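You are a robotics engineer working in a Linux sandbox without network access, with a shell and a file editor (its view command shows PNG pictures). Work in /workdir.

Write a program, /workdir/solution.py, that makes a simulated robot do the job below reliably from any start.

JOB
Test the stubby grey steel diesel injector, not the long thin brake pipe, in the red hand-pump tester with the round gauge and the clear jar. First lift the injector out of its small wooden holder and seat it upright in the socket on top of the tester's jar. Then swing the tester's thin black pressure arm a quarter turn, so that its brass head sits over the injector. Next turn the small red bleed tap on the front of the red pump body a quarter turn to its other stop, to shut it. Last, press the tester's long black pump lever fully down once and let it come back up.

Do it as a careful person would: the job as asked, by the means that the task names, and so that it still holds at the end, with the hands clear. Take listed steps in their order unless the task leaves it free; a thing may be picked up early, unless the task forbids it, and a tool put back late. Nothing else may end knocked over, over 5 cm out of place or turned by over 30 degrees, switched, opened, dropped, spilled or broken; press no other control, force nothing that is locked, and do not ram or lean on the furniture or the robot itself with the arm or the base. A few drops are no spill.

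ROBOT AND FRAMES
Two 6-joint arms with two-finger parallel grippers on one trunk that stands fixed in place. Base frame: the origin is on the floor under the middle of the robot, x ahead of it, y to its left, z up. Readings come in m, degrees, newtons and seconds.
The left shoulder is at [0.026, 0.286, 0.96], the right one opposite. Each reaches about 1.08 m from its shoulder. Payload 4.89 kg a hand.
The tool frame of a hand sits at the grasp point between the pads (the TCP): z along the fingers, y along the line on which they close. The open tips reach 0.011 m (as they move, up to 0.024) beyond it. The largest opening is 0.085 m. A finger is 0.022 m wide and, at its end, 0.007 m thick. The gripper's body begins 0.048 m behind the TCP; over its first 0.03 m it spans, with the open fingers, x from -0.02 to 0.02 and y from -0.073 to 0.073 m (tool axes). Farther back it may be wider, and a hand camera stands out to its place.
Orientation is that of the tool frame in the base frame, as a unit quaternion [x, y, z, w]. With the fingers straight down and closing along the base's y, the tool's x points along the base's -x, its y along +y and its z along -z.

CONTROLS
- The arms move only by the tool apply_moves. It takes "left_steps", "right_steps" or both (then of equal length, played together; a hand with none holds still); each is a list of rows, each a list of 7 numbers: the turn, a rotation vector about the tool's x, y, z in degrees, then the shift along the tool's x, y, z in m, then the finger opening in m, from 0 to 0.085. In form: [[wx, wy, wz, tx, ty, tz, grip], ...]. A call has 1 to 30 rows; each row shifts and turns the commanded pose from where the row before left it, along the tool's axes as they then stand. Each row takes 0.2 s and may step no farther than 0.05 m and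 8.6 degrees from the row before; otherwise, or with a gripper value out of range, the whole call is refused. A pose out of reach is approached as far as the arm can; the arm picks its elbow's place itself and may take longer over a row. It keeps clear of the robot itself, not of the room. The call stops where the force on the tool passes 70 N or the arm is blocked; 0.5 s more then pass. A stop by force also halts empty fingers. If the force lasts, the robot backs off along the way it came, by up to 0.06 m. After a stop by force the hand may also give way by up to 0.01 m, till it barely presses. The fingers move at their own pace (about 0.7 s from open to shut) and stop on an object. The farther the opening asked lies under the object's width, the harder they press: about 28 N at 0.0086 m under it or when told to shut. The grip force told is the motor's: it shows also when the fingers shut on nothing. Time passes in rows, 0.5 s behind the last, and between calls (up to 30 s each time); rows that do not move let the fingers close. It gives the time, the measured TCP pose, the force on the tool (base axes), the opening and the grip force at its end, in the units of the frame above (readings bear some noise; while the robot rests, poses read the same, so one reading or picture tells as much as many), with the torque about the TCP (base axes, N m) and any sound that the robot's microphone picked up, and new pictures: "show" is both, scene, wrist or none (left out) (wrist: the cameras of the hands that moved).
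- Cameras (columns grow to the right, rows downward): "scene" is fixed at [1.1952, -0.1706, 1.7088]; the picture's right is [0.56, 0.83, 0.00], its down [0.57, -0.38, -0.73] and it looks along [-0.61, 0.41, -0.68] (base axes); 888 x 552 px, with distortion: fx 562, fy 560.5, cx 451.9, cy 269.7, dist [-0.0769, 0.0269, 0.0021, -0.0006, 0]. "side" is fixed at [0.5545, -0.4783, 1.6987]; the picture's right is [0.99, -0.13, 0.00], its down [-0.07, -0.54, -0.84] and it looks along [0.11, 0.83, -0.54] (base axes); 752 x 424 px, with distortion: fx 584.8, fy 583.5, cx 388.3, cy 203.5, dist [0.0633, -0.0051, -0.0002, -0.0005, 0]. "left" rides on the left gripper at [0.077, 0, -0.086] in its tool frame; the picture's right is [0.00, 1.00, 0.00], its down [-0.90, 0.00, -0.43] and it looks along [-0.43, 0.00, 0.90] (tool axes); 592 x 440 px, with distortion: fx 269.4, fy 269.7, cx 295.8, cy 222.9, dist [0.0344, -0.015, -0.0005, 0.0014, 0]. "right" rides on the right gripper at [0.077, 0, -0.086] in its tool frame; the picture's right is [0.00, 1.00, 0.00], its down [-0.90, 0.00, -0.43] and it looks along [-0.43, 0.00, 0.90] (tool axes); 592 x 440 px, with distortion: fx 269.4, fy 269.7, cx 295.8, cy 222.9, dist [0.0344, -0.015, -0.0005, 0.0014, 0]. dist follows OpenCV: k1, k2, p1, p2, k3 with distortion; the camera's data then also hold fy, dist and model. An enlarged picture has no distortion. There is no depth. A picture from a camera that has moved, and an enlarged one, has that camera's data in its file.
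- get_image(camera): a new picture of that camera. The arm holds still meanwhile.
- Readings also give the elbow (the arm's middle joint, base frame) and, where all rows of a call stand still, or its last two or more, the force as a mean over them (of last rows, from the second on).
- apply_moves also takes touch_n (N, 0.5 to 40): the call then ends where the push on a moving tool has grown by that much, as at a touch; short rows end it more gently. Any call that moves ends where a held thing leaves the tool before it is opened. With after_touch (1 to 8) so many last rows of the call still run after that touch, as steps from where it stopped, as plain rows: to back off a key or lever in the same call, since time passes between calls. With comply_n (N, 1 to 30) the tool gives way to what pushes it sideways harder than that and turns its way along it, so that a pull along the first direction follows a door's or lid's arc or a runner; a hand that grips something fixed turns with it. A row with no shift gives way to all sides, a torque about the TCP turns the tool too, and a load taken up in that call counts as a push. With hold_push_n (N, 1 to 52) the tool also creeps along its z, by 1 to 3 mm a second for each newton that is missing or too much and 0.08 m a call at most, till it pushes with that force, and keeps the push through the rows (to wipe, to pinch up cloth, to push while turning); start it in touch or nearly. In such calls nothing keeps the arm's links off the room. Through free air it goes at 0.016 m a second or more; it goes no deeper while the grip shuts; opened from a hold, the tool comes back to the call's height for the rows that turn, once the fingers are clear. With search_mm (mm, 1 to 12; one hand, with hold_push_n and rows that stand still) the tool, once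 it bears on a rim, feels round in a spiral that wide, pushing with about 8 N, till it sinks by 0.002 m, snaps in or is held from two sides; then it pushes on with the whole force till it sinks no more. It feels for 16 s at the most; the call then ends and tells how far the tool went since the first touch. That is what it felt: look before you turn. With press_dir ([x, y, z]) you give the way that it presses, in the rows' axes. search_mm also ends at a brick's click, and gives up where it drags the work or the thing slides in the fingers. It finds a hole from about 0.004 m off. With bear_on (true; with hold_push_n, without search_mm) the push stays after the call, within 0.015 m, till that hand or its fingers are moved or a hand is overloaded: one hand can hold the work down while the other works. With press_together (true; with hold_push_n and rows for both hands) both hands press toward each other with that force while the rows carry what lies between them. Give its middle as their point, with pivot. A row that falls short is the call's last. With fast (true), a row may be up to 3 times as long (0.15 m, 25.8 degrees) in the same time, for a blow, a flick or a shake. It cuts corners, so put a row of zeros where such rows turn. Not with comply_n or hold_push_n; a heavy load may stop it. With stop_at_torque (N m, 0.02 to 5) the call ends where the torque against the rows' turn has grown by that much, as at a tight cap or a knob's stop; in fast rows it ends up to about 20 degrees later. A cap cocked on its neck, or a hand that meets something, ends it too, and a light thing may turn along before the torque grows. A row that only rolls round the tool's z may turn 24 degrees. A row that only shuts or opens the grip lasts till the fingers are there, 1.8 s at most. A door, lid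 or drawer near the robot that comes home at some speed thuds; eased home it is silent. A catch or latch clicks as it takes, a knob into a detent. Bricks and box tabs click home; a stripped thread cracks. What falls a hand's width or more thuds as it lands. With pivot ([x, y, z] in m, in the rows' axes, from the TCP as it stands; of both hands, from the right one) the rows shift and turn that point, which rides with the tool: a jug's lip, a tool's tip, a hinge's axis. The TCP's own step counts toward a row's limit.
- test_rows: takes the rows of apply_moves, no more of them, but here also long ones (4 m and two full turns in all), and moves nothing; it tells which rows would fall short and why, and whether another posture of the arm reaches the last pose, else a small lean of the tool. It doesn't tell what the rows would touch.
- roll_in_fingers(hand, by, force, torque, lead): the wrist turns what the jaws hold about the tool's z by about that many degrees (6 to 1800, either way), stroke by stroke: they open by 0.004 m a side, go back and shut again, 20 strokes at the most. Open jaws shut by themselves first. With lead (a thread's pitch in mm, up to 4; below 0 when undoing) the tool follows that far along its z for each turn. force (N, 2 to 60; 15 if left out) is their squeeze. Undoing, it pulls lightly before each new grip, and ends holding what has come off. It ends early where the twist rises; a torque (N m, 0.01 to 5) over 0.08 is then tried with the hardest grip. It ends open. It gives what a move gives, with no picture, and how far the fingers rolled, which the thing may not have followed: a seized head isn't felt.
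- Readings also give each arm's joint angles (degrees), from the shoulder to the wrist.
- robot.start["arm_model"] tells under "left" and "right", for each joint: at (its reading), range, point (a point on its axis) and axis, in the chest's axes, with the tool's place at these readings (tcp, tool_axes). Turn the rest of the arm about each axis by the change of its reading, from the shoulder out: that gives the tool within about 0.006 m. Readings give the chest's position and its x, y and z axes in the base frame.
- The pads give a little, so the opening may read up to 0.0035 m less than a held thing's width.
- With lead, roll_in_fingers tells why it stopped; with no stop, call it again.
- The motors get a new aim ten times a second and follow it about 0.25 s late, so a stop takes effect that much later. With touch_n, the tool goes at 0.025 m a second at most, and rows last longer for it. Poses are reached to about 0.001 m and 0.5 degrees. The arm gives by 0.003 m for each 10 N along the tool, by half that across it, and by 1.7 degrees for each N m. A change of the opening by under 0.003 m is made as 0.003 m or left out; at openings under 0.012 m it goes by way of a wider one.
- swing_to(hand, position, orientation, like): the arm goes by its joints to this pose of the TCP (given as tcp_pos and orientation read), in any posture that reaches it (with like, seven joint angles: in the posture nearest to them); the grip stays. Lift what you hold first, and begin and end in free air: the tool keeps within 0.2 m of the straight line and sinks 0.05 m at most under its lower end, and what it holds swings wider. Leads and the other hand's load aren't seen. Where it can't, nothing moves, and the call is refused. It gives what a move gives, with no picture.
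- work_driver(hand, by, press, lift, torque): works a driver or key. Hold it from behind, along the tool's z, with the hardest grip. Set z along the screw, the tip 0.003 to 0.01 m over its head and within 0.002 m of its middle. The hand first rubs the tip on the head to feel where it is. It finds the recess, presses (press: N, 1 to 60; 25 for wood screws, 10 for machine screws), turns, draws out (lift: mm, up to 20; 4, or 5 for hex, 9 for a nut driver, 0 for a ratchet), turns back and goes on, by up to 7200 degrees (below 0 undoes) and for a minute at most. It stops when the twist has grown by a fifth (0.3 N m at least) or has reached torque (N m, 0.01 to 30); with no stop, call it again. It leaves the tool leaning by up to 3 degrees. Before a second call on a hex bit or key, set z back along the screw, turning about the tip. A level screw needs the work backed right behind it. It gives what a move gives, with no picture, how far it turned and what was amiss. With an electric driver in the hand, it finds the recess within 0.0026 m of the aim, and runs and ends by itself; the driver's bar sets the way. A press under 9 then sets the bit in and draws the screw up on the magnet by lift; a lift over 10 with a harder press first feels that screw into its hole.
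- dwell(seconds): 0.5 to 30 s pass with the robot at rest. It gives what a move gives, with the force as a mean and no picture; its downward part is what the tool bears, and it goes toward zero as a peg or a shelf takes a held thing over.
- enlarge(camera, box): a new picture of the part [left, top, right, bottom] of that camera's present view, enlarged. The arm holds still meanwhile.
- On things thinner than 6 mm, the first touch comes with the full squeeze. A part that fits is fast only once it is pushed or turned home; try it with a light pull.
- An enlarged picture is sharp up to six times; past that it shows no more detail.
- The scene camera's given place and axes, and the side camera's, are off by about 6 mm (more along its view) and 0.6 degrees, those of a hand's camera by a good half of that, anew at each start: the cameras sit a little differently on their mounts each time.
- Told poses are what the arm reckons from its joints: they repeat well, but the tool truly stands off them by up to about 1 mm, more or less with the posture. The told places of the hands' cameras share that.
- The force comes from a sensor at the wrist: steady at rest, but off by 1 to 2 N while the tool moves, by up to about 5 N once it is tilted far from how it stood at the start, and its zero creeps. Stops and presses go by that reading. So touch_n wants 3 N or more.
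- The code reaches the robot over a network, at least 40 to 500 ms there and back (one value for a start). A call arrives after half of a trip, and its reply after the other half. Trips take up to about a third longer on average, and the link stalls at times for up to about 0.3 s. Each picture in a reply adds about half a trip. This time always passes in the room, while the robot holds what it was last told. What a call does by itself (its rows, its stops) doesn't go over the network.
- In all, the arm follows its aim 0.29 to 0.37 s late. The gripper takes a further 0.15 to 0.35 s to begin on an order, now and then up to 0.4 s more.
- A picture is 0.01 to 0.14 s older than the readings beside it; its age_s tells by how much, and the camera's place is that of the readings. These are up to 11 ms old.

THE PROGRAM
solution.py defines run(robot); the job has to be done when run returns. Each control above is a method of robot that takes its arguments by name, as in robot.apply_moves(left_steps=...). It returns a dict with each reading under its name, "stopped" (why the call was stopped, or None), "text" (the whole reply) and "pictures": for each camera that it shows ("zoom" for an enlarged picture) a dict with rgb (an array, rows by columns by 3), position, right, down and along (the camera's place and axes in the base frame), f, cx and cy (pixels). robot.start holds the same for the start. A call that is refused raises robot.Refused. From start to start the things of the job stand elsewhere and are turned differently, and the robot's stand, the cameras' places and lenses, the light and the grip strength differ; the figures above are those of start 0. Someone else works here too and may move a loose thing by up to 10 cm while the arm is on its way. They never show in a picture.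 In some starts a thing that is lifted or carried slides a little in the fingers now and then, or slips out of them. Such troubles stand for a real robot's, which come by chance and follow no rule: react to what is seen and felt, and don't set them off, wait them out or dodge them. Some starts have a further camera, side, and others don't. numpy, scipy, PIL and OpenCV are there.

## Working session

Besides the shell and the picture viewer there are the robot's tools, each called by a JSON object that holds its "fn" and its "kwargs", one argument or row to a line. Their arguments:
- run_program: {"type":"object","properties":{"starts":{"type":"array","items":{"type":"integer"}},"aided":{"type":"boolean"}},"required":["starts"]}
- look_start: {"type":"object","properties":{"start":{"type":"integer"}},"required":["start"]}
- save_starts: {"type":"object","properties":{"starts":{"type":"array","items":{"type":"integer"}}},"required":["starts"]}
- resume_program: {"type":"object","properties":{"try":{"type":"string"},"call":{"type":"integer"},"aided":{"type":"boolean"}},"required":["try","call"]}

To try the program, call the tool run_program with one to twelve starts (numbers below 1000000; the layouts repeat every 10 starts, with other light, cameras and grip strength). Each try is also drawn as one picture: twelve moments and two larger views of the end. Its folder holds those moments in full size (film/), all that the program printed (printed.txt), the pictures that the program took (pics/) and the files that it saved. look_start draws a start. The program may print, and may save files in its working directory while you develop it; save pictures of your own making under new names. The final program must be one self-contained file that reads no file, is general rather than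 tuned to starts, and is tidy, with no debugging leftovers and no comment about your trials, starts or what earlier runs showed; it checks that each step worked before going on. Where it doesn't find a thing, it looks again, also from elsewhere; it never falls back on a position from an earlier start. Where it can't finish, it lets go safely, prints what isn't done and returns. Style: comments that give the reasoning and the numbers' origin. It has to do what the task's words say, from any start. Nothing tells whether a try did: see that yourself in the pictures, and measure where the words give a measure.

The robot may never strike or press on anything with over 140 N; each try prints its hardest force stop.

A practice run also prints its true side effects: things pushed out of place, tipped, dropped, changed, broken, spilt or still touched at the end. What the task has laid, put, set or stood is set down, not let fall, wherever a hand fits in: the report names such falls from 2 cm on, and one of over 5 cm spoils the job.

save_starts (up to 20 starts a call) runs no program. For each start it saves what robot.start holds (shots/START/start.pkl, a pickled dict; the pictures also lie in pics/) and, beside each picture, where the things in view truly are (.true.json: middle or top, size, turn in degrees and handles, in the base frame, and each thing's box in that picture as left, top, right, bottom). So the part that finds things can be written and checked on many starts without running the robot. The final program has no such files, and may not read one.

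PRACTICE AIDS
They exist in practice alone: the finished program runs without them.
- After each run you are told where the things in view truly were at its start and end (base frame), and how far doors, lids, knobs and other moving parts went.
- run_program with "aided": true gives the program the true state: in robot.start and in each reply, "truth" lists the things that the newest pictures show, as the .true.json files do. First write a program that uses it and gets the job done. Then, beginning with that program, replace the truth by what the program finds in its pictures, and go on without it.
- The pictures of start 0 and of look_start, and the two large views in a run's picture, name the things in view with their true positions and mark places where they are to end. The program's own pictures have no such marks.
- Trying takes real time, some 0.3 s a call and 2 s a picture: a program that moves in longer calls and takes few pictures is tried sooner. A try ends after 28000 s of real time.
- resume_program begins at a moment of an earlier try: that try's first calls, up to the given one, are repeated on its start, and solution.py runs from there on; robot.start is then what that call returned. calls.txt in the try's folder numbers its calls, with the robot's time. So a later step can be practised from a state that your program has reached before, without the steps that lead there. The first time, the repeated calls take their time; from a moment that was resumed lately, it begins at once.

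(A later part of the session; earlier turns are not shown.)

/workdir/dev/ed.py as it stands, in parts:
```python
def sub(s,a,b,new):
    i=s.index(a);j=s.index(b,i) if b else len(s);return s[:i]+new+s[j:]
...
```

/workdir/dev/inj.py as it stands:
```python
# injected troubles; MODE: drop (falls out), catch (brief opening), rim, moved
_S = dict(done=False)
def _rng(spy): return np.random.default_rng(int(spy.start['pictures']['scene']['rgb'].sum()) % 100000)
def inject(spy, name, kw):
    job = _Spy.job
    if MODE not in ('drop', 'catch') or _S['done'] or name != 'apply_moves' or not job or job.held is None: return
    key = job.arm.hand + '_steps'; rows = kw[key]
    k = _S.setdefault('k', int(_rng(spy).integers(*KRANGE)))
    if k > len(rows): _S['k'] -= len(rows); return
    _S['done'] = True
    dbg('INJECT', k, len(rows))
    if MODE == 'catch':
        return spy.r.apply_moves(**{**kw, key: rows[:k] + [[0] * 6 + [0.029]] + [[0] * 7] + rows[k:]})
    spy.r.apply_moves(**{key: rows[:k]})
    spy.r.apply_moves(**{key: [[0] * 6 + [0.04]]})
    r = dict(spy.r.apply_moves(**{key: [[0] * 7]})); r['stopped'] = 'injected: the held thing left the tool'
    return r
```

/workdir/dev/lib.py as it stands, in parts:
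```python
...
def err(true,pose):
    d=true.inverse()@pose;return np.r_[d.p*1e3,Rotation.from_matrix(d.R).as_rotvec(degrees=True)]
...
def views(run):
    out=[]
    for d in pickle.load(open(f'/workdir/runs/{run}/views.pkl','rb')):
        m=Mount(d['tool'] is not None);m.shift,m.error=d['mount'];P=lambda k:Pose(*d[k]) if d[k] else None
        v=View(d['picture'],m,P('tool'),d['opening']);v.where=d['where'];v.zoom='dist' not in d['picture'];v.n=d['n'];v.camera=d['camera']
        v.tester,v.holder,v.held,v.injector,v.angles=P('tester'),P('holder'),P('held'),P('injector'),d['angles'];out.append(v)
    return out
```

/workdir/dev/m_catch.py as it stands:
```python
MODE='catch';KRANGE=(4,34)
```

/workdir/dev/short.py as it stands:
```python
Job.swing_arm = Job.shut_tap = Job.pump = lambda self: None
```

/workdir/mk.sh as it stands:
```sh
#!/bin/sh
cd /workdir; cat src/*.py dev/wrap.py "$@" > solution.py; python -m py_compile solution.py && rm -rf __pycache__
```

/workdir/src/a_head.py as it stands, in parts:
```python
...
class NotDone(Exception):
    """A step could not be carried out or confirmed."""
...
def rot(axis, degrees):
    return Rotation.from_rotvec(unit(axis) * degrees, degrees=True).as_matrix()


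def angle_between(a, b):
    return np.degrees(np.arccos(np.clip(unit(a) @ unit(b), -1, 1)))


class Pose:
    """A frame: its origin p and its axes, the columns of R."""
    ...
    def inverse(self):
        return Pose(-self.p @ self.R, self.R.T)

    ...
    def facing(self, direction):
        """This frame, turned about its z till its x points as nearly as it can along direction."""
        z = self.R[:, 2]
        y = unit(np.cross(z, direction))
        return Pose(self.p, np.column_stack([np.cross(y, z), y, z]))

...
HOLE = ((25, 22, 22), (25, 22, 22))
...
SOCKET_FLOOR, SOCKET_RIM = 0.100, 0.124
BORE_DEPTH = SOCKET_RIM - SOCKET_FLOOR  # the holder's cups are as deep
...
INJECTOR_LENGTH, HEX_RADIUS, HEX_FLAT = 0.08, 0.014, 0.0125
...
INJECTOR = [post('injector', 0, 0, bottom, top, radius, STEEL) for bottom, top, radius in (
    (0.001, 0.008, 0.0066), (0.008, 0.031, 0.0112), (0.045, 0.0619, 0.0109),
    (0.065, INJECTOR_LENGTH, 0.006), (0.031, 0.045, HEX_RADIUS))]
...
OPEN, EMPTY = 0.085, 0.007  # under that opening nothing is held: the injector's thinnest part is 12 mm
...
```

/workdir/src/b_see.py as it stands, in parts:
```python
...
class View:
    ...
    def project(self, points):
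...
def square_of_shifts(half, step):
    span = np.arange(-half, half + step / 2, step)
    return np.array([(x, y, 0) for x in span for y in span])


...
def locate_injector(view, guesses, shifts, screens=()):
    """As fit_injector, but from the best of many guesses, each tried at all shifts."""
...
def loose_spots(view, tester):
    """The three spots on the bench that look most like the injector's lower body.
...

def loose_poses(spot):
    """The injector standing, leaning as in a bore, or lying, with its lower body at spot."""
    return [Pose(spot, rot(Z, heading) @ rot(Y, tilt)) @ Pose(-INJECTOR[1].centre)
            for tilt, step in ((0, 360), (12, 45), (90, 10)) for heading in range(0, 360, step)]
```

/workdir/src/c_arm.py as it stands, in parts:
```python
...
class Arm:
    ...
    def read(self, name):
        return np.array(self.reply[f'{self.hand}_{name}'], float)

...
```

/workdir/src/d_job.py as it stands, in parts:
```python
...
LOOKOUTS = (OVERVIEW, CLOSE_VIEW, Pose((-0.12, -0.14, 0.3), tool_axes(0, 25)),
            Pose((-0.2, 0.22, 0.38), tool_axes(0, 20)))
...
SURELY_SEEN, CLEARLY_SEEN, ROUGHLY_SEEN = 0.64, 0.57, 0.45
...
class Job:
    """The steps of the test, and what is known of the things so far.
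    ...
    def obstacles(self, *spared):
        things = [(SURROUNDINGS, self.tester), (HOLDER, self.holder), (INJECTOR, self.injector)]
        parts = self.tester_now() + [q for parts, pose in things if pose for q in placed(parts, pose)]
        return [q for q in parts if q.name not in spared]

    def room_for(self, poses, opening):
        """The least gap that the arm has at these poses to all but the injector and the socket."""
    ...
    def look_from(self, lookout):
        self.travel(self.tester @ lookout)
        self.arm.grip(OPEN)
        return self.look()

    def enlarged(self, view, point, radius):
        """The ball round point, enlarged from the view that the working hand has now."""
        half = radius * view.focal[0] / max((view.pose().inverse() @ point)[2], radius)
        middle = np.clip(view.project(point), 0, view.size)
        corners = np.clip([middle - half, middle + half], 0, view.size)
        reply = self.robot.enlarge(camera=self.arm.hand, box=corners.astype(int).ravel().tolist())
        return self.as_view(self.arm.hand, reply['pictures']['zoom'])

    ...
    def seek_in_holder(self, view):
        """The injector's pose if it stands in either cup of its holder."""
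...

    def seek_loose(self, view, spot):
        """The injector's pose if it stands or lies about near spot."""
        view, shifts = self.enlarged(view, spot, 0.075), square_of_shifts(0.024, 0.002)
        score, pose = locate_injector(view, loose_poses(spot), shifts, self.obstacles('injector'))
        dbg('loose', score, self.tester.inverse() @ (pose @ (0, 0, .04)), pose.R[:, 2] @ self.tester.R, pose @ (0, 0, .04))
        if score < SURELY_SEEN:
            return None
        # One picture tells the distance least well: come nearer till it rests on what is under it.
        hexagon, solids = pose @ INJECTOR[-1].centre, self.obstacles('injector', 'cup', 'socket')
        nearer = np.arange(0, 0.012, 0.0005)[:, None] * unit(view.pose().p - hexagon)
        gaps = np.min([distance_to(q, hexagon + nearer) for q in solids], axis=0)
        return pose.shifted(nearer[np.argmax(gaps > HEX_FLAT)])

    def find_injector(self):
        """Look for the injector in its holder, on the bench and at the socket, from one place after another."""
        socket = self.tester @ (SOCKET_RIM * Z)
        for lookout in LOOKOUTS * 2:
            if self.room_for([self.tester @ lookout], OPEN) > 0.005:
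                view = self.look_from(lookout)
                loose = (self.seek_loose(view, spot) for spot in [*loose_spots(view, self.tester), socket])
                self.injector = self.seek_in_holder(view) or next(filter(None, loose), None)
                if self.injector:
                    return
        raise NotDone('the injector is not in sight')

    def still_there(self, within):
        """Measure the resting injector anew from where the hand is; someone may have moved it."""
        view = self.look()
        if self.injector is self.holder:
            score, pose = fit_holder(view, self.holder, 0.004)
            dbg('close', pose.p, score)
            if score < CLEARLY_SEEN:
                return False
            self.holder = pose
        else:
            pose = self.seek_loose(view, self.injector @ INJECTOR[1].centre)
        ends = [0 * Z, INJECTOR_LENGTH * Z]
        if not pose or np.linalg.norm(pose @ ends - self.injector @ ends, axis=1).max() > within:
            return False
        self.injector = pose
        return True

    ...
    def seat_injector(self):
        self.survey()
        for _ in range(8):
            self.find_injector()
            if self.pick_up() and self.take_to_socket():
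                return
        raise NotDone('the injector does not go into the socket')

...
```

View /tmp/m1.png

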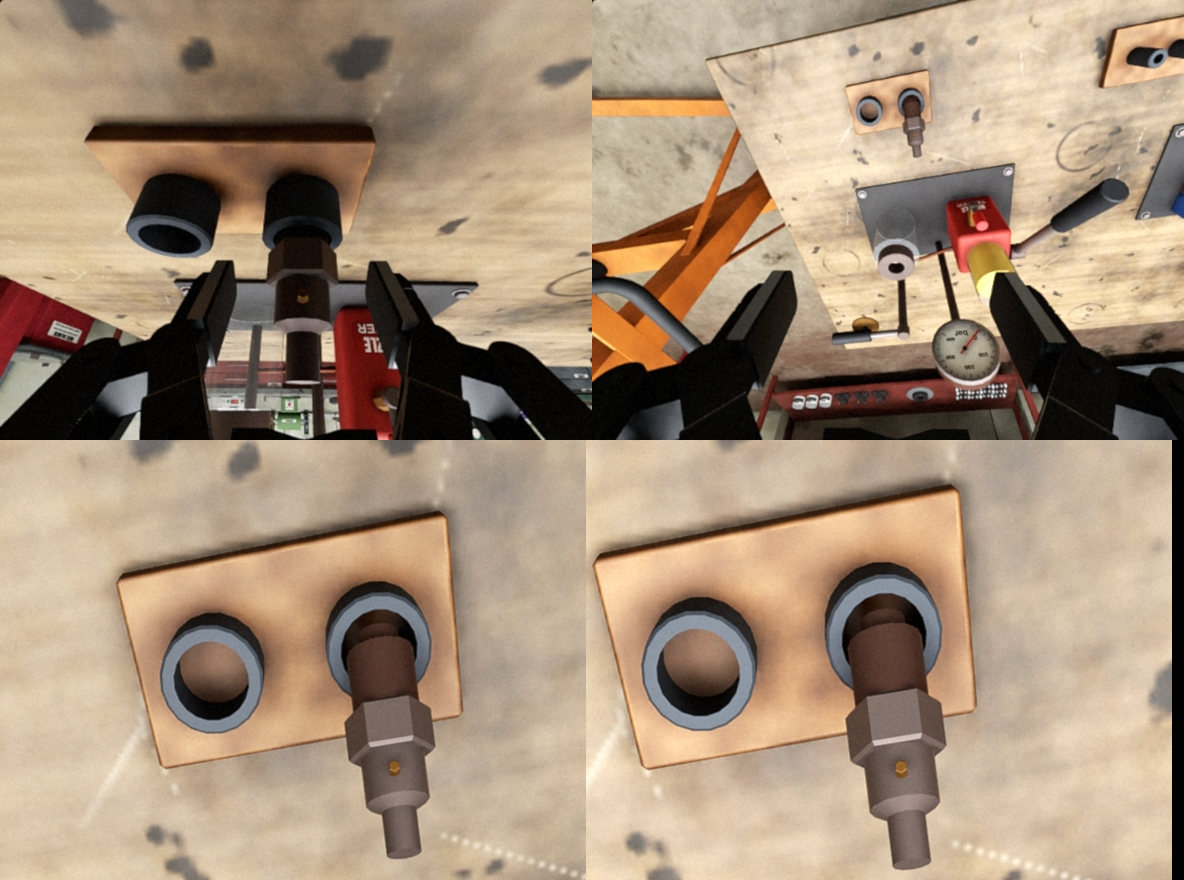

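```bash
cd /workdir && cat dev/ed.py && python - <<'E'
import re
p='src/b_see.py'; s=open(p).read()
i=s.index('def loose_poses(spot):')
s=s[:i]+'''def turned_round(spot, tilt, step, point):
    """Poses of the injector with its own point at spot, tilted from upright towards all sides."""
    return [Pose(spot, rot(Z, heading) @ rot(Y, tilt)) @ Pose(point).inverse() for heading in range(0, 360, step)]


def poses_on_bench(spot):
    """Standing or lying, with its lower body at spot."""
    return [*turned_round(spot, 0, 360, HEX_FLAT * Z), *turned_round(spot, 90, 10, INJECTOR[1].centre)]


def poses_in_bore(mouth):
    """Jammed askew part way in, hooked by its nose and leaning on the rim, or lying across the mouth."""
    return [*turned_round(mouth, 12, 45, 0.015 * Z), *turned_round(mouth, 52, 10, (0.0046, 0, 0.0058)),
            *turned_round(mouth + HEX_FLAT * Z, 90, 10, INJECTOR[-1].centre)]
'''
open(p,'w').write(s)
p='src/d_job.py'; s=open(p).read()
def rep(a,b):
    global s
    assert s.count(a)==1,(s.count(a),a); s=s.replace(a,b)
rep('''    def seek_loose(self, view, spot):
        """The injector's pose if it stands or lies about near spot."""
        view, shifts = self.enlarged(view, spot, 0.075), square_of_shifts(0.024, 0.002)
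        score, pose = locate_injector(view, loose_poses(spot), shifts, self.obstacles('injector'))
''','''    def seek_loose(self, view, guesses):
        """The injector's pose if it stands or lies about as one of the guesses has it."""
        view = self.enlarged(view, np.mean([guess @ INJECTOR[-1].centre for guess in guesses], axis=0), 0.075)
        score, pose = locate_injector(view, guesses, square_of_shifts(0.024, 0.002), self.obstacles('injector'))
''')
rep('''        """Look for the injector in its holder, on the bench and at the socket, from one place after another."""
        socket = self.tester @ (SOCKET_RIM * Z)
        for lookout in LOOKOUTS * 2:
            if self.room_for([self.tester @ lookout], OPEN) > 0.005:
                view = self.look_from(lookout)
                loose = (self.seek_loose(view, spot) for spot in [*loose_spots(view, self.tester), socket])
                self.injector = self.seek_in_holder(view) or next(filter(None, loose), None)
''','''        """Look for the injector in its holder and wherever it may have fallen, from one place after another."""
        for lookout in LOOKOUTS * 2:
            if self.room_for([self.tester @ lookout], OPEN) > 0.005:
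                view = self.look_from(lookout)
                self.injector = self.seek_in_holder(view) or self.seek_fallen(view)
''')
rep('''    def find_injector(self):
''','''    def seek_fallen(self, view):
        """The injector's pose if it is on the bench, or caught in the mouth of the socket or of a cup."""
        mouths = [q.centre for q in self.obstacles() if q.paint is HOLE]
        places = [*map(poses_on_bench, loose_spots(view, self.tester)), *map(poses_in_bore, mouths)]
        return next(filter(None, (self.seek_loose(view, guesses) for guesses in places)), None)

    def find_injector(self):
''')
rep('''            pose = self.seek_loose(view, self.injector @ INJECTOR[1].centre)
''','''            pose = self.seek_loose(view, [Pose(self.injector.p, rot(Z, turn) @ self.injector.R)
                                          for turn in range(-9, 10, 3)])
''')
open(p,'w').write(s)
E
cat > /tmp/t_loose.py <<'E'
exec(open('/workdir/dev/lib.py').read())
import sys
class R: pass
def mkjob(v):
    j=Job.__new__(Job); j.tester,j.holder,j.injector,j.held,j.angles=v.tester,v.holder,v.injector,v.held,v.angles
    return j
for run in sys.argv[1:]:
    V=views(run); print('==',run); k=0
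    for i,v in enumerate(V):
        if v.zoom and 'seek_loose' in v.where and 'still_there' in v.where:
            j=mkjob(v); j.enlarged=lambda *a: v
            t=time.time()
            p=j.seek_loose(v,[Pose(j.injector.p, rot(Z, turn) @ j.injector.R) for turn in range(-9,10,3)])
            print('   still',v.n, p and err(j.injector.facing(-Z),p.facing(-Z)), round(time.time()-t,1)); k+=1
            if k>=3: break
E
python /tmp/t_loose.py 020_start45 020_start42 020_start44; ls runs | tr '\n' ' '
```

```text
def sub(s,a,b,new):
    i=s.index(a);j=s.index(b,i) if b else len(s);return s[:i]+new+s[j:]
def rep(s,a,b):
    assert s.count(a)==1,(a,s.count(a));return s.replace(a,b)
== 020_start45
loose 0.6617009 [-0.03 -0.08  0.01] [ 0.75 -0.64 -0.15] [ 0.76 -0.07  0.87]
   still 37 [ 1.85 -1.42 -0.06  0.44 -0.68  0.07] 0.8
loose 0.67120475 [-0.03 -0.08  0.01] [ 0.75 -0.64 -0.15] [ 0.76 -0.07  0.87]
   still 48 [ 2.02 -1.36  0.11  0.41 -0.62  0.06] 0.7
loose 0.6795541 [-0.03 -0.08  0.01] [ 0.75 -0.64 -0.15] [ 0.76 -0.07  0.87]
   still 59 [ 2.25 -1.46  0.71  0.42 -0.6   0.07] 0.7
== 020_start42
loose 0.8511753 [-0.11  0.05  0.01] [ 0.26 -0.97 -0.  ] [0.76 0.23 0.87]
   still 34 [ 0.21 -0.08  1.35  0.2  -1.02  0.  ] 0.7
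loose 0.714361 [-0.11  0.05  0.01] [ 0.26 -0.97  0.02] [0.76 0.23 0.87]
   still 38 [ 1.21 -0.16 -0.77  0.13 -1.57 -0.  ] 0.7
== 020_start44
loose 0.815288 [-0.06 -0.08  0.01] [-0.36 -0.93 -0.12] [ 0.75 -0.12  0.87]
   still 37 [-0.89 -2.5   0.3   0.05 -0.04  0.01] 0.7
loose 0.6865866 [-0.06 -0.08  0.01] [-0.36 -0.93 -0.12] [ 0.75 -0.12  0.88]
   still 41 [-0.64  0.38 -0.11  0.   -0.43  0.  ] 0.8
002_start0 003_start0 004_start0 005_start0 006_start0 007_start1 007_start10 007_start11 007_start12 007_start2 007_start3 007_start4 007_start5 007_start6 007_start7 007_start8 007_start9 008_start0 008_start4 008_start6 009_start20 009_start21 009_start22 009_start23 009_start24 009_start25 009_start26 009_start27 009_start28 009_start29 010_start29 010_start30 010_start31 010_start32 010_start33 010_start34 010_start36 010_start37 011_start23 011_start24 011_start26 011_start28 011_start29 011_start37 012_start40 012_start41 012_start42 012_start43 012_start44 012_start45 012_start46 012_start47 013_start41 013_start42 013_start44 013_start45 013_start48 013_start49 014_start40 014_start41 014_start42 014_start43 014_start46 014_start47 015_start40 015_start41 015_start44 015_start45 015_start46 015_start49 016_start40 016_start46 016_start49 017_start43 017_start46 017_start48 017_start49 018_start1059 018_start150 018_start251 018_start352 018_start453 018_start554 018_start655 018_start756 018_start857 018_start958 019_start41 019_start43 019_start857 020_start40 020_start41 020_start42 020_start43 020_start44 020_start45 020_start46 020_start857 
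```

```bash
cd /workdir && python - <<'E'
exec(open('dev/ed.py').read())
p='src/d_job.py'; s=open(p).read()
s=rep(s,'''    def seek_loose(self, view, guesses):
''','''    def seek_loose(self, view, guesses, needed):
''')
s=rep(s,'''        if score < SURELY_SEEN:
''','''        if score < needed:
''')
s=rep(s,"self.seek_loose(view, guesses) for","self.seek_loose(view, guesses, SURELY_SEEN) for")
s=rep(s,'''            pose = self.seek_loose(view, [Pose(self.injector.p, rot(Z, turn) @ self.injector.R)
                                          for turn in range(-9, 10, 3)])
''','''            guesses = [Pose(self.injector.p, rot(Z, turn) @ self.injector.R) for turn in range(-9, 10, 3)]
            pose = self.seek_loose(view, guesses, CLEARLY_SEEN)
''')
open(p,'w').write(s)
E
cat > /tmp/t_bore.py <<'E'
exec(open('/workdir/dev/lib.py').read())
import sys
def mkjob(v):
    j=Job.__new__(Job); j.tester,j.holder,j.injector,j.held,j.angles=v.tester,v.holder,None,None,v.angles
    return j
np.set_printoptions(precision=4)
for run in sys.argv[1:]:
    V=views(run); print('==',run); k=0
    for i,v in enumerate(V):
        if v.zoom and v.holder and ('find_injector' in v.where) and v.n>20:
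            j=mkjob(v); j.enlarged=lambda *a: v
            for m in [q.centre for q in j.obstacles() if q.paint is HOLE]:
                u=v.project(m)/v.size
                if abs(u-.5).max()<.22:
                    print(v.n, m, end=' ')
                    p=j.seek_loose(v,poses_in_bore(m),SURELY_SEEN); k+=1
                    if p: print('     ->',p@(0,0,.04))
            if k>=9: break
E
python /tmp/t_bore.py 020_start40 020_start45 017_start43 017_start46 | cut -c1-150
```

```text
== 020_start40
26 [0.7009 0.2269 0.8957] loose 0.9344197 [-0.1937  0.0572  0.0571] [ 0.7813 -0.0185  0.6238] [0.7267 0.227  0.9175]
     -> [0.7267 0.227  0.9175]
26 [0.7008 0.1669 0.8957] loose 0.6384598 [-0.2324  0.0023  0.0687] [-0.1444  0.1881  0.9715] [0.6878 0.1723 0.9291]
27 [0.7014 0.2277 0.896 ] loose 0.92302966 [-0.1937  0.0573  0.057 ] [ 0.7816 -0.0185  0.6236] [0.7267 0.227  0.9174]
     -> [0.7267 0.227  0.9174]
30 [0.9202 0.1691 0.9845] loose 0.34503877 [-0.0259  0.0003  0.1567] [-0.7066  0.3133  0.6344] [0.8944 0.1695 1.0171]
38 [0.9202 0.1691 0.9845] loose 0.37669957 [-0.0368 -0.0019  0.1586] [-0.714  -0.4057  0.5707] [0.8835 0.1673 1.019 ]
46 [0.9202 0.1691 0.9845] loose 0.32967034 [-0.0332 -0.033   0.1649] [-0.7941 -0.1914  0.5769] [0.887  0.1362 1.0253]
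50 [0.7014 0.2277 0.896 ] loose 0.87585396 [-0.1936  0.0557  0.0566] [ 0.781  -0.0116  0.6244] [0.7268 0.2255 0.9171]
     -> [0.7268 0.2255 0.9171]
50 [0.7011 0.1677 0.896 ] loose 0.43097195 [-0.2309  0.0274  0.0786] [-0.0318  0.2454  0.9689] [0.6895 0.1973 0.939 ]
51 [0.7014 0.2277 0.8957] loose 0.8678338 [-0.1937  0.0557  0.0566] [ 0.7811 -0.0117  0.6243] [0.7268 0.2255 0.917 ]
     -> [0.7268 0.2255 0.917 ]
== 020_start45
31 [0.6784 0.112  0.8953] loose 0.62047446 [-0.2294 -0.0024  0.0635] [-0.23    0.0715  0.9706] [0.6786 0.125  0.9235]
31 [0.636  0.0696 0.8953] loose 0.5910456 [-0.2309 -0.0537  0.0781] [-0.1059  0.0748  0.9916] [0.6413 0.0897 0.9382]
42 [0.6372 0.0689 0.8955] loose 0.5784215 [-0.2325 -0.055   0.0782] [-0.0356  0.1325  0.9905] [0.6393 0.0899 0.9383]
42 [0.6794 0.1116 0.8955] loose 0.62612677 [-0.2314 -0.0046  0.0644] [-0.1527  0.1762  0.9724] [0.6757 0.1249 0.9245]
53 [0.6373 0.0689 0.8955] loose 0.5870757 [-0.2323 -0.0545  0.0782] [-0.0497  0.1106  0.9926] [0.6398 0.0901 0.9382]
53 [0.6796 0.1116 0.8955] loose 0.6155781 [-0.2293 -0.0024  0.0626] [-0.2347  0.0576  0.9704] [0.6787 0.1249 0.9226]
64 [0.6373 0.069  0.8955] loose 0.5828525 [-0.2325 -0.0547  0.0781] [-0.0397  0.123   0.9916] [0.6395 0.0901 0.9382]
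64 [0.6795 0.1117 0.8955] loose 0.62912047 [-0.2299 -0.0023  0.0642] [-0.2222  0.0751  0.9721] [0.6783 0.1254 0.9242]
75 [0.6374 0.0692 0.8954] loose 0.5074695 [-0.2209 -0.0605  0.0329] [-0.299   0.0273  0.9538] [0.6437 0.0778 0.893 ]
75 [0.6796 0.1118 0.8954] loose 0.6197431 [-0.2312 -0.0042  0.0644] [-0.1508  0.1807  0.9719] [0.6761 0.125  0.9245]
== 017_start43
39 [0.7496 0.1007 0.8959] loose 0.5656025 [-0.1892 -0.0529  0.0796] [-0.1602  0.0706  0.9846] [0.7311 0.118  0.9401]
39 [0.7497 0.0407 0.8959] loose 0.5468998 [-0.1876 -0.1065  0.0769] [-0.1687  0.141   0.9755] [0.7326 0.0643 0.9373]
41 [0.7497 0.101  0.8962] loose 0.5554606 [-0.189  -0.0528  0.0798] [-0.1667  0.065   0.9839] [0.7313 0.1181 0.9403]
43 [0.9204 0.1704 0.9846] loose 0.94786876 [0.0019 0.0006 0.1386] [-0.0008 -0.0037  1.    ] [0.9223 0.171  0.999 ]
     -> [0.9223 0.171  0.999 ]
== 017_start46
39 [ 0.5553 -0.4138  0.8958] loose 0.5796729 [-0.2013 -0.0534  0.081 ] [-0.1552  0.0651  0.9857] [ 0.5552 -0.39    0.9414]
39 [ 0.5127 -0.4561  0.8958] loose 0.53102285 [-0.2007 -0.1067  0.0791] [-0.1336  0.151   0.9795] [ 0.5178 -0.428   0.9395]
42 [ 0.555  -0.4142  0.8967] loose 0.57003605 [-0.2028 -0.0555  0.0805] [-0.0754  0.156   0.9849] [ 0.5527 -0.3904  0.9409]
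43 [ 0.7349 -0.4952  0.9845] loose 0.9632577 [ 0.0016 -0.0003  0.1386] [ 0.0005 -0.0022  1.    ] [ 0.7358 -0.4965  0.999 ]
     -> [ 0.7358 -0.4965  0.999 ]
```

```bash
cd /workdir && python - <<'E'
exec(open('dev/ed.py').read())
p='src/d_job.py'; s=open(p).read()
s=sub(s,'    def seek_fallen(self, view):','    def still_there(','''    def seek_fallen(self, view):
        """The injector's pose if it is on the bench, or caught in the mouth of the socket or of a cup."""
        mouths = [q.centre for q in self.obstacles() if q.paint is HOLE]
        for poses in (*map(poses_on_bench, loose_spots(view, self.tester)), *map(poses_in_bore, mouths)):
            # Seen end on it is mere rings, as cups and bolts are; another lookout must show it then.
            side_on = [pose for pose in poses if angle_between(pose.R[:, 2], view.pose().p - pose.p) > 25]
            found = self.seek_loose(view, side_on, SURELY_SEEN)
            if found:
                return found
        return None

    def find_injector(self, first):
        """Look for the injector in its holder and wherever it may have fallen, from one place after another."""
        for lookout in (LOOKOUTS[first:] + LOOKOUTS[:first]) * 2:
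            if self.room_for([self.tester @ lookout], OPEN) > 0.005:
                view = self.look_from(lookout)
                self.injector = self.seek_in_holder(view) or self.seek_fallen(view)
                if self.injector:
                    return
        raise NotDone('the injector is not in sight')

''')
s=rep(s,'''        for _ in range(8):
            self.find_injector()
''','''        for attempt in range(2 * len(LOOKOUTS)):
            self.find_injector(attempt // 2)  # a view that has misled twice is not tried first again
''')
open(p,'w').write(s)
p='src/b_see.py'; s=open(p).read()
s=sub(s,'def poses_in_bore(mouth):',None,'''def poses_in_bore(mouth):
    """Standing in the bore, jammed askew, hooked in by its nose, or lying across the mouth.
    The less deep its 22 mm body is in the 26 mm bore, the farther it can lean."""
    return [*turned_round(mouth, 0, 360, BORE_DEPTH * Z), *turned_round(mouth, 20, 20, 0.013 * Z),
            *turned_round(mouth, 36, 12, (0.001, 0, 0.007)), *turned_round(mouth, 52, 10, (0.004, 0, 0.006)),
            *turned_round(mouth + HEX_FLAT * Z, 90, 10, INJECTOR[-1].centre)]
''')
open(p,'w').write(s)
E
sed -i 's/poses_in_bore(m),SURELY/[q for q in poses_in_bore(m) if angle_between(q.R[:,2],v.pose().p-q.p)>25],SURELY/' /tmp/t_bore.py
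python /tmp/t_bore.py 020_start40 020_start45 017_start43 017_start46 017_start48 017_start49 018_start453 020_start42| cut -c1-150
```

```text
== 020_start40
26 [0.7009 0.2269 0.8957] loose 0.9345076 [-0.1937  0.0572  0.0571] [ 0.7814 -0.0185  0.6238] [0.7268 0.227  0.9175]
     -> [0.7268 0.227  0.9175]
26 [0.7008 0.1669 0.8957] loose 0.5169505 [-0.2339 -0.0026  0.0713] [-0.0836  0.4179  0.9046] [0.6863 0.1674 0.9318]
27 [0.7014 0.2277 0.896 ] loose 0.9228709 [-0.1937  0.0573  0.057 ] [ 0.7816 -0.0184  0.6235] [0.7267 0.227  0.9174]
     -> [0.7267 0.227  0.9174]
30 [0.9202 0.1691 0.9845] loose 0.4589347 [-0.0203  0.0076  0.1362] [0.247  0.969  0.0082] [0.9    0.1767 0.9966]
38 [0.9202 0.1691 0.9845] loose 0.37642634 [-0.0439 -0.0085  0.1567] [-0.5975 -0.5745  0.5594] [0.8763 0.1607 1.0171]
46 [0.9202 0.1691 0.9845] loose 0.39430398 [-0.0199 -0.0053  0.1321] [-0.6244  0.781  -0.009 ] [0.9003 0.1638 0.9925]
50 [0.7014 0.2277 0.896 ] loose 0.87606645 [-0.1936  0.0557  0.0567] [ 0.7809 -0.0115  0.6246] [0.7268 0.2255 0.9171]
     -> [0.7268 0.2255 0.9171]
50 [0.7011 0.1677 0.896 ] loose 0.3016538 [-0.219   0.0087  0.0555] [-0.6487  0.4001  0.6474] [0.7013 0.1785 0.9159]
51 [0.7014 0.2277 0.8957] loose 0.86914885 [-0.1938  0.056   0.0572] [ 0.7793 -0.0106  0.6265] [0.7266 0.2257 0.9176]
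     -> [0.7266 0.2257 0.9176]
== 020_start45
31 [0.6784 0.112  0.8953] loose 0.38882735 [-0.2319  0.0021  0.0738] [-0.2328 -0.2455  0.941 ] [0.68   0.13   0.9339]
31 [0.636  0.0696 0.8953] loose 0.45197216 [-0.2263 -0.0589  0.0815] [-0.5361  0.4409  0.7199] [0.641  0.0827 0.9415]
42 [0.6372 0.0689 0.8955] loose 0.3987064 [-0.2315 -0.0623  0.0722] [0.283  0.4601 0.8416] [0.6349 0.084  0.9323]
42 [0.6794 0.1116 0.8955] loose 0.42426938 [-0.2231  0.0012  0.0703] [-0.5386 -0.0348  0.8419] [0.6856 0.123  0.9304]
53 [0.6373 0.0689 0.8955] loose 0.4658654 [-0.2266 -0.0586  0.0822] [-0.5414  0.4294  0.7228] [0.641  0.0831 0.9422]
53 [0.6796 0.1116 0.8955] loose 0.44686994 [-0.2225  0.0012  0.0681] [-0.54   -0.0469  0.8403] [0.686  0.1227 0.9282]
64 [0.6373 0.069  0.8955] loose 0.44690743 [-0.2264 -0.0588  0.0814] [-0.5411  0.4326  0.7212] [0.641  0.083  0.9415]
64 [0.6795 0.1117 0.8955] loose 0.41392425 [-0.2228  0.0019  0.0689] [-0.5377 -0.0746  0.8399] [0.6863 0.1234 0.929 ]
75 [0.6374 0.0692 0.8954] loose 0.4010049 [-0.2314 -0.062   0.072 ] [0.2848 0.4603 0.8409] [0.6352 0.0841 0.932 ]
75 [0.6796 0.1118 0.8954] loose 0.42412737 [-0.2232  0.0015  0.0715] [-0.535  -0.0249  0.8445] [0.6858 0.1234 0.9315]
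== 017_start43
39 [0.7496 0.1007 0.8959] loose 0.4511305 [-0.1842 -0.0502  0.0734] [-0.2761 -0.186   0.9429] [0.7361 0.1206 0.9338]
39 [0.7497 0.0407 0.8959] loose 0.39493522 [-0.1819 -0.1217  0.0576] [0.2234 0.4998 0.8368] [0.7382 0.0491 0.9181]
41 [0.7497 0.101  0.8962] loose 0.4801475 [-0.1749 -0.0529  0.0633] [-0.5255 -0.2386  0.8166] [0.7454 0.118  0.9237]
43 [0.9204 0.1704 0.9846] loose 0.94581556 [0.0021 0.0005 0.1383] [-0.0008 -0.0028  1.    ] [0.9225 0.1709 0.9988]
     -> [0.9225 0.1709 0.9988]
== 017_start46
39 [ 0.5553 -0.4138  0.8958] loose 0.43032438 [-0.1944 -0.0628  0.076 ] [-0.5395  0.576   0.6141] [ 0.5534 -0.4015  0.9364]
39 [ 0.5127 -0.4561  0.8958] loose 0.3889138 [-0.1976 -0.1205  0.0631] [0.2762 0.4744 0.8359] [ 0.5102 -0.4399  0.9235]
42 [ 0.555  -0.4142  0.8967] loose 0.40552247 [-0.195  -0.0621  0.0782] [-0.5408  0.5706  0.6181] [ 0.5535 -0.4006  0.9386]
43 [ 0.7349 -0.4952  0.9845] loose 0.9551745 [ 0.0016 -0.0004  0.1385] [ 0.0017 -0.0017  1.    ] [ 0.7358 -0.4966  0.9989]
     -> [ 0.7358 -0.4966  0.9989]
== 017_start48
39 [0.7006 0.2063 0.896 ] loose 0.43499994 [-0.2283  0.0386  0.0877] [-0.5364 -0.1341  0.8332] [0.6923 0.2092 0.9483]
39 [0.7007 0.1463 0.896 ] loose 0.4150868 [-0.2325 -0.0242  0.056 ] [-0.0083  0.4695  0.8829] [0.6881 0.1465 0.9167]
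43 [0.9206 0.1703 0.9847] loose 0.9413058 [ 0.002  -0.0006  0.1384] [-0.0021 -0.0032  1.    ] [0.9226 0.1697 0.999 ]
     -> [0.9226 0.1697 0.999 ]
== 017_start49
39 [ 0.5985 -0.0385  0.8957] loose 0.40544376 [-0.2199 -0.0126  0.0607] [-0.5565 -0.0014  0.8308] [ 0.6071 -0.0302  0.9209]
39 [ 0.5561 -0.081   0.8957] loose 0.43661177 [-0.2358 -0.0777  0.0666] [0.3524 0.4237 0.8345] [ 0.5499 -0.0651  0.9268]
43 [ 0.7717 -0.1765  0.9843] loose 0.9513567 [0.0021 0.0001 0.1386] [-0.0032 -0.0016  1.    ] [ 0.7733 -0.178   0.9988]
     -> [ 0.7733 -0.178   0.9988]Traceback (most recent call last):
  File "/tmp/t_bore.py", line 8, in <module>
    V=views(run); print('==',run); k=0
  File "<string>", line 37, in views
FileNotFoundError: [Errno 2] No such file or directory: '/workdir/runs/018_start453/views.pkl'
```

```bash
cd /workdir && ./mk.sh dev/inj.py dev/m_catch.py dev/short.py
```

```text
(no output)
```

{"fn": "run_program", "kwargs": {
  "starts": [40,45,47,48,49,20],
  "aided": true
}}

```text
start 40: the program ran to its end; ended at 85 s after 50 calls; force stops 0; side effects: none; picture: runs/021_start40/film.png
truly, at the start (base frame, m): diesel injector middle [0.7, 0.228, 0.912], turned 0.0 degrees; diesel nozzle tester holder top [0.92, 0.17, 0.96], turned -90.0 degrees; diesel nozzle tester pressure pipe middle [0.98, 0.111, 1.06], turned to 0.0 degrees (shut 0.0, open 90.0); diesel nozzle tester bleed tap middle [0.848, 0.3, 0.975], turned to 90.0 degrees (shut 0.0, open 90.0); diesel nozzle tester pump lever middle [0.836, 0.37, 1.037], turned to -0.0 degrees (shut 0.0, open 35.0)
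truly, at the end (base frame, m): diesel injector middle [0.919, 0.169, 1.0], turned 22.0 degrees; diesel nozzle tester holder top [0.92, 0.17, 0.96], turned -90.0 degrees; diesel nozzle tester pressure pipe middle [0.98, 0.111, 1.06], turned to 0.0 degrees (shut 0.0, open 90.0); diesel nozzle tester bleed tap middle [0.848, 0.3, 0.975], turned to 90.0 degrees (shut 0.0, open 90.0); diesel nozzle tester pump lever middle [0.836, 0.37, 1.037], turned to -0.0 degrees (shut 0.0, open 35.0); diesel nozzle tester sealing head middle [0.98, 0.11, 1.043], slid to -0.0 (shut 0.0, open 0.008); nozzle holder middle [0.701, 0.198, 0.878], turned -90.0 degrees; springs drawer middle [0.802, 0.295, 0.745], slid to 0.0 (shut 0.0, open 0.351)
truly, parts that move: diesel nozzle tester pressure pipe turns from 0 (shut) to 90 (open) degrees: 0 at the start, 0 to 0 on the way, 0 at the end; diesel nozzle tester bleed tap turns from 0 (shut) to 90 (open) degrees: 90 at the start, 90 to 90 on the way, 90 at the end; diesel nozzle tester pump lever turns from 0 (shut) to 35 (open) degrees: -0 at the start, -0 to -0 on the way, -0 at the end; diesel nozzle tester sealing head slides from 0 (shut) to 8 (open) mm: -0 at the start, -0 to -0 on the way, -0 at the end; diesel nozzle tester bar gauge needle turns from 0 (shut) to 270 (open) degrees: -0 at the start, -0 to -0 on the way, -0 at the end; springs drawer slides from 0 (shut) to 351 (open) mm: 0 at the start, 0 to 0 on the way, 0 at the end
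Done: injector seated, pressure arm over it, bleed tap shut, one pump stroke made.

start 45: the program ran to its end; ended at 116 s after 58 calls; force stops 0; side effects: none; picture: runs/021_start45/film.png
truly, at the start (base frame, m): diesel injector middle [0.678, 0.112, 0.912], turned -45.0 degrees; diesel nozzle tester holder top [0.841, -0.035, 0.96], turned -135.0 degrees; diesel nozzle tester pressure pipe middle [0.842, -0.12, 1.06], turned to 0.0 degrees (shut 0.0, open 90.0); diesel nozzle tester bleed tap middle [0.882, 0.107, 0.975], turned to 90.0 degrees (shut 0.0, open 90.0); diesel nozzle tester pump lever middle [0.924, 0.166, 1.037], turned to -0.0 degrees (shut 0.0, open 35.0)
truly, at the end (base frame, m): diesel injector middle [0.843, -0.036, 1.0], turned 105.0 degrees; diesel nozzle tester holder top [0.841, -0.035, 0.96], turned -135.0 degrees; diesel nozzle tester pressure pipe middle [0.842, -0.12, 1.06], turned to 0.0 degrees (shut 0.0, open 90.0); diesel nozzle tester bleed tap middle [0.882, 0.107, 0.975], turned to 90.0 degrees (shut 0.0, open 90.0); diesel nozzle tester pump lever middle [0.924, 0.166, 1.037], turned to -0.0 degrees (shut 0.0, open 35.0); diesel nozzle tester sealing head middle [0.841, -0.12, 1.043], slid to -0.0 (shut 0.0, open 0.008); diesel nozzle tester bar gauge needle middle [0.925, 0.006, 1.102], turned to -0.0 degrees (shut 0.0, open 270.0); nozzle holder middle [0.657, 0.091, 0.878], turned -135.0 degrees; springs drawer middle [0.847, 0.136, 0.745], slid to 0.0 (shut 0.0, open 0.351); pipe holder middle [0.955, 0.389, 0.886], turned -135.0 degrees; cut brake pipe middle [0.972, 0.407, 0.942], turned -45.0 degrees
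truly, parts that move: diesel nozzle tester pressure pipe turns from 0 (shut) to 90 (open) degrees: 0 at the start, 0 to 0 on the way, 0 at the end; diesel nozzle tester bleed tap turns from 0 (shut) to 90 (open) degrees: 90 at the start, 90 to 90 on the way, 90 at the end; diesel nozzle tester pump lever turns from 0 (shut) to 35 (open) degrees: -0 at the start, -0 to -0 on the way, -0 at the end; diesel nozzle tester bar gauge needle turns from 0 (shut) to 270 (open) degrees: -0 at the start, -0 to -0 on the way, -0 at the end; diesel nozzle tester sealing head slides from 0 (shut) to 8 (open) mm: -0 at the start, -0 to -0 on the way, -0 at the end; springs drawer slides from 0 (shut) to 351 (open) mm: 0 at the start, 0 to 0 on the way, 0 at the end
Done: injector seated, pressure arm over it, bleed tap shut, one pump stroke made.

start 47: the program ran to its end; ended at 131 s after 65 calls; force stops 0; side effects: none; picture: runs/021_start47/film.png
truly, at the start (base frame, m): diesel injector middle [0.583, 0.1, 0.912], turned 0.0 degrees; diesel nozzle tester holder top [0.87, 0.17, 0.96], turned -90.0 degrees; diesel nozzle tester pressure pipe middle [0.93, 0.111, 1.06], turned to 0.0 degrees (shut 0.0, open 90.0); diesel nozzle tester bleed tap middle [0.798, 0.3, 0.975], turned to 90.0 degrees (shut 0.0, open 90.0); diesel nozzle tester pump lever middle [0.786, 0.37, 1.037], turned to -0.0 degrees (shut 0.0, open 35.0)
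truly, at the end (base frame, m): diesel injector middle [0.869, 0.169, 1.0], turned -23.0 degrees; diesel nozzle tester holder top [0.87, 0.17, 0.96], turned -90.0 degrees; diesel nozzle tester pressure pipe middle [0.93, 0.111, 1.06], turned to 0.0 degrees (shut 0.0, open 90.0); diesel nozzle tester bleed tap middle [0.798, 0.3, 0.975], turned to 90.0 degrees (shut 0.0, open 90.0); diesel nozzle tester pump lever middle [0.786, 0.37, 1.037], turned to -0.0 degrees (shut 0.0, open 35.0); diesel nozzle tester sealing head middle [0.93, 0.11, 1.043], slid to -0.0 (shut 0.0, open 0.008); nozzle holder middle [0.583, 0.07, 0.878], turned -90.0 degrees; springs drawer middle [0.752, 0.295, 0.745], slid to 0.0 (shut 0.0, open 0.351)
truly, parts that move: diesel nozzle tester pressure pipe turns from 0 (shut) to 90 (open) degrees: 0 at the start, 0 to 0 on the way, 0 at the end; diesel nozzle tester bleed tap turns from 0 (shut) to 90 (open) degrees: 90 at the start, 90 to 90 on the way, 90 at the end; diesel nozzle tester pump lever turns from 0 (shut) to 35 (open) degrees: -0 at the start, -0 to -0 on the way, -0 at the end; diesel nozzle tester sealing head slides from 0 (shut) to 8 (open) mm: -0 at the start, -0 to -0 on the way, -0 at the end; diesel nozzle tester bar gauge needle turns from 0 (shut) to 270 (open) degrees: -0 at the start, -0 to -0 on the way, -0 at the end; springs drawer slides from 0 (shut) to 351 (open) mm: 0 at the start, 0 to 0 on the way, 0 at the end
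Done: injector seated, pressure arm over it, bleed tap shut, one pump stroke made.

start 48: the program ran to its end; ended at 141 s after 77 calls; force stops 0; side effects: none; picture: runs/021_start48/film.png
truly, at the start (base frame, m): diesel injector middle [0.7, 0.206, 0.912], turned 0.0 degrees; diesel nozzle tester holder top [0.92, 0.17, 0.96], turned -90.0 degrees; diesel nozzle tester pressure pipe middle [0.98, 0.111, 1.06], turned to 0.0 degrees (shut 0.0, open 90.0); diesel nozzle tester bleed tap middle [0.848, 0.3, 0.975], turned to 90.0 degrees (shut 0.0, open 90.0); diesel nozzle tester pump lever middle [0.836, 0.37, 1.037], turned to -0.0 degrees (shut 0.0, open 35.0)
truly, at the end (base frame, m): diesel injector middle [0.922, 0.17, 1.0], turned -128.0 degrees; diesel nozzle tester holder top [0.92, 0.17, 0.96], turned -90.0 degrees; diesel nozzle tester pressure pipe middle [0.98, 0.111, 1.06], turned to 0.0 degrees (shut 0.0, open 90.0); diesel nozzle tester bleed tap middle [0.848, 0.3, 0.975], turned to 90.0 degrees (shut 0.0, open 90.0); diesel nozzle tester pump lever middle [0.836, 0.37, 1.037], turned to -0.0 degrees (shut 0.0, open 35.0); diesel nozzle tester sealing head middle [0.98, 0.11, 1.043], slid to -0.0 (shut 0.0, open 0.008); diesel nozzle tester bar gauge needle middle [0.95, 0.258, 1.102], turned to -0.0 degrees (shut 0.0, open 270.0); nozzle holder middle [0.7, 0.176, 0.878], turned -90.0 degrees; springs drawer middle [0.802, 0.295, 0.745], slid to 0.0 (shut 0.0, open 0.351); pipe holder middle [0.7, 0.55, 0.886], turned -90.0 degrees; cut brake pipe middle [0.7, 0.575, 0.942], turned 0.0 degrees
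truly, parts that move: diesel nozzle tester pressure pipe turns from 0 (shut) to 90 (open) degrees: 0 at the start, 0 to 0 on the way, 0 at the end; diesel nozzle tester bleed tap turns from 0 (shut) to 90 (open) degrees: 90 at the start, 90 to 90 on the way, 90 at the end; diesel nozzle tester pump lever turns from 0 (shut) to 35 (open) degrees: -0 at the start, -0 to -0 on the way, -0 at the end; diesel nozzle tester sealing head slides from 0 (shut) to 8 (open) mm: -0 at the start, -0 to -0 on the way, -0 at the end; diesel nozzle tester bar gauge needle turns from 0 (shut) to 270 (open) degrees: -0 at the start, -0 to -0 on the way, -0 at the end; springs drawer slides from 0 (shut) to 351 (open) mm: 0 at the start, 0 to 0 on the way, 0 at the end
Done: injector seated, pressure arm over it, bleed tap shut, one pump stroke made.

start 49: the program ran to its end; ended at 106 s after 53 calls; force stops 0; side effects: none; picture: runs/021_start49/film.png
truly, at the start (base frame, m): diesel injector middle [0.598, -0.038, 0.912], turned -45.0 degrees; diesel nozzle tester holder top [0.771, -0.176, 0.96], turned -135.0 degrees; diesel nozzle tester pressure pipe middle [0.772, -0.261, 1.06], turned to 0.0 degrees (shut 0.0, open 90.0); diesel nozzle tester bleed tap middle [0.812, -0.034, 0.975], turned to 90.0 degrees (shut 0.0, open 90.0); diesel nozzle tester pump lever middle [0.853, 0.025, 1.037], turned to -0.0 degrees (shut 0.0, open 35.0)
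truly, at the end (base frame, m): diesel injector middle [0.772, -0.176, 1.0], turned -30.0 degrees; diesel nozzle tester holder top [0.771, -0.176, 0.96], turned -135.0 degrees; diesel nozzle tester pressure pipe middle [0.772, -0.261, 1.06], turned to 0.0 degrees (shut 0.0, open 90.0); diesel nozzle tester bleed tap middle [0.812, -0.034, 0.975], turned to 90.0 degrees (shut 0.0, open 90.0); diesel nozzle tester pump lever middle [0.853, 0.025, 1.037], turned to -0.0 degrees (shut 0.0, open 35.0); diesel nozzle tester bar gauge needle middle [0.854, -0.135, 1.102], turned to -0.0 degrees (shut 0.0, open 270.0); diesel nozzle tester sealing head middle [0.771, -0.261, 1.043], slid to -0.0 (shut 0.0, open 0.008); nozzle holder middle [0.577, -0.059, 0.878], turned -135.0 degrees; springs drawer middle [0.776, -0.005, 0.745], slid to 0.0 (shut 0.0, open 0.351)
truly, parts that move: diesel nozzle tester pressure pipe turns from 0 (shut) to 90 (open) degrees: 0 at the start, 0 to 0 on the way, 0 at the end; diesel nozzle tester bleed tap turns from 0 (shut) to 90 (open) degrees: 90 at the start, 90 to 90 on the way, 90 at the end; diesel nozzle tester pump lever turns from 0 (shut) to 35 (open) degrees: -0 at the start, -0 to -0 on the way, -0 at the end; diesel nozzle tester bar gauge needle turns from 0 (shut) to 270 (open) degrees: -0 at the start, -0 to -0 on the way, -0 at the end; diesel nozzle tester sealing head slides from 0 (shut) to 8 (open) mm: -0 at the start, -0 to -0 on the way, -0 at the end; springs drawer slides from 0 (shut) to 351 (open) mm: 0 at the start, 0 to 0 on the way, 0 at the end
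Done: injector seated, pressure arm over it, bleed tap shut, one pump stroke made.

start 20: the program ran to its end; ended at 105 s after 58 calls; force stops 0; side effects: none; picture: runs/021_start20/film.png
truly, at the start (base frame, m): diesel injector middle [0.7, 0.228, 0.912], turned 0.0 degrees; diesel nozzle tester holder top [0.92, 0.17, 0.96], turned -90.0 degrees; diesel nozzle tester pressure pipe middle [0.98, 0.111, 1.06], turned to 0.0 degrees (shut 0.0, open 90.0); diesel nozzle tester bleed tap middle [0.848, 0.3, 0.975], turned to 90.0 degrees (shut 0.0, open 90.0); diesel nozzle tester pump lever middle [0.836, 0.37, 1.037], turned to -0.0 degrees (shut 0.0, open 35.0)
truly, at the end (base frame, m): diesel injector middle [0.921, 0.169, 1.0], turned -126.0 degrees; diesel nozzle tester holder top [0.92, 0.17, 0.96], turned -90.0 degrees; diesel nozzle tester pressure pipe middle [0.98, 0.111, 1.06], turned to 0.0 degrees (shut 0.0, open 90.0); diesel nozzle tester bleed tap middle [0.848, 0.3, 0.975], turned to 90.0 degrees (shut 0.0, open 90.0); diesel nozzle tester pump lever middle [0.836, 0.37, 1.037], turned to -0.0 degrees (shut 0.0, open 35.0); diesel nozzle tester sealing head middle [0.98, 0.11, 1.043], slid to -0.0 (shut 0.0, open 0.008); diesel nozzle tester bar gauge needle middle [0.95, 0.258, 1.102], turned to -0.0 degrees (shut 0.0, open 270.0); nozzle holder middle [0.695, 0.201, 0.878], turned -91.0 degrees; springs drawer middle [0.802, 0.295, 0.745], slid to 0.0 (shut 0.0, open 0.351); pipe holder middle [0.7, 0.55, 0.886], turned -90.0 degrees; cut brake pipe middle [0.7, 0.575, 0.942], turned 0.0 degrees
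truly, parts that move: diesel nozzle tester pressure pipe turns from 0 (shut) to 90 (open) degrees: 0 at the start, 0 to 0 on the way, 0 at the end; diesel nozzle tester bleed tap turns from 0 (shut) to 90 (open) degrees: 90 at the start, 90 to 90 on the way, 90 at the end; diesel nozzle tester pump lever turns from 0 (shut) to 35 (open) degrees: -0 at the start, -0 to -0 on the way, -0 at the end; diesel nozzle tester bar gauge needle turns from 0 (shut) to 270 (open) degrees: -0 at the start, -0 to -0 on the way, -0 at the end; diesel nozzle tester sealing head slides from 0 (shut) to 8 (open) mm: -0 at the start, -0 to -0 on the way, -0 at the end; springs drawer slides from 0 (shut) to 351 (open) mm: 0 at the start, 0 to 0 on the way, 0 at the end
Done: injector seated, pressure arm over it, bleed tap shut, one pump stroke made.
```

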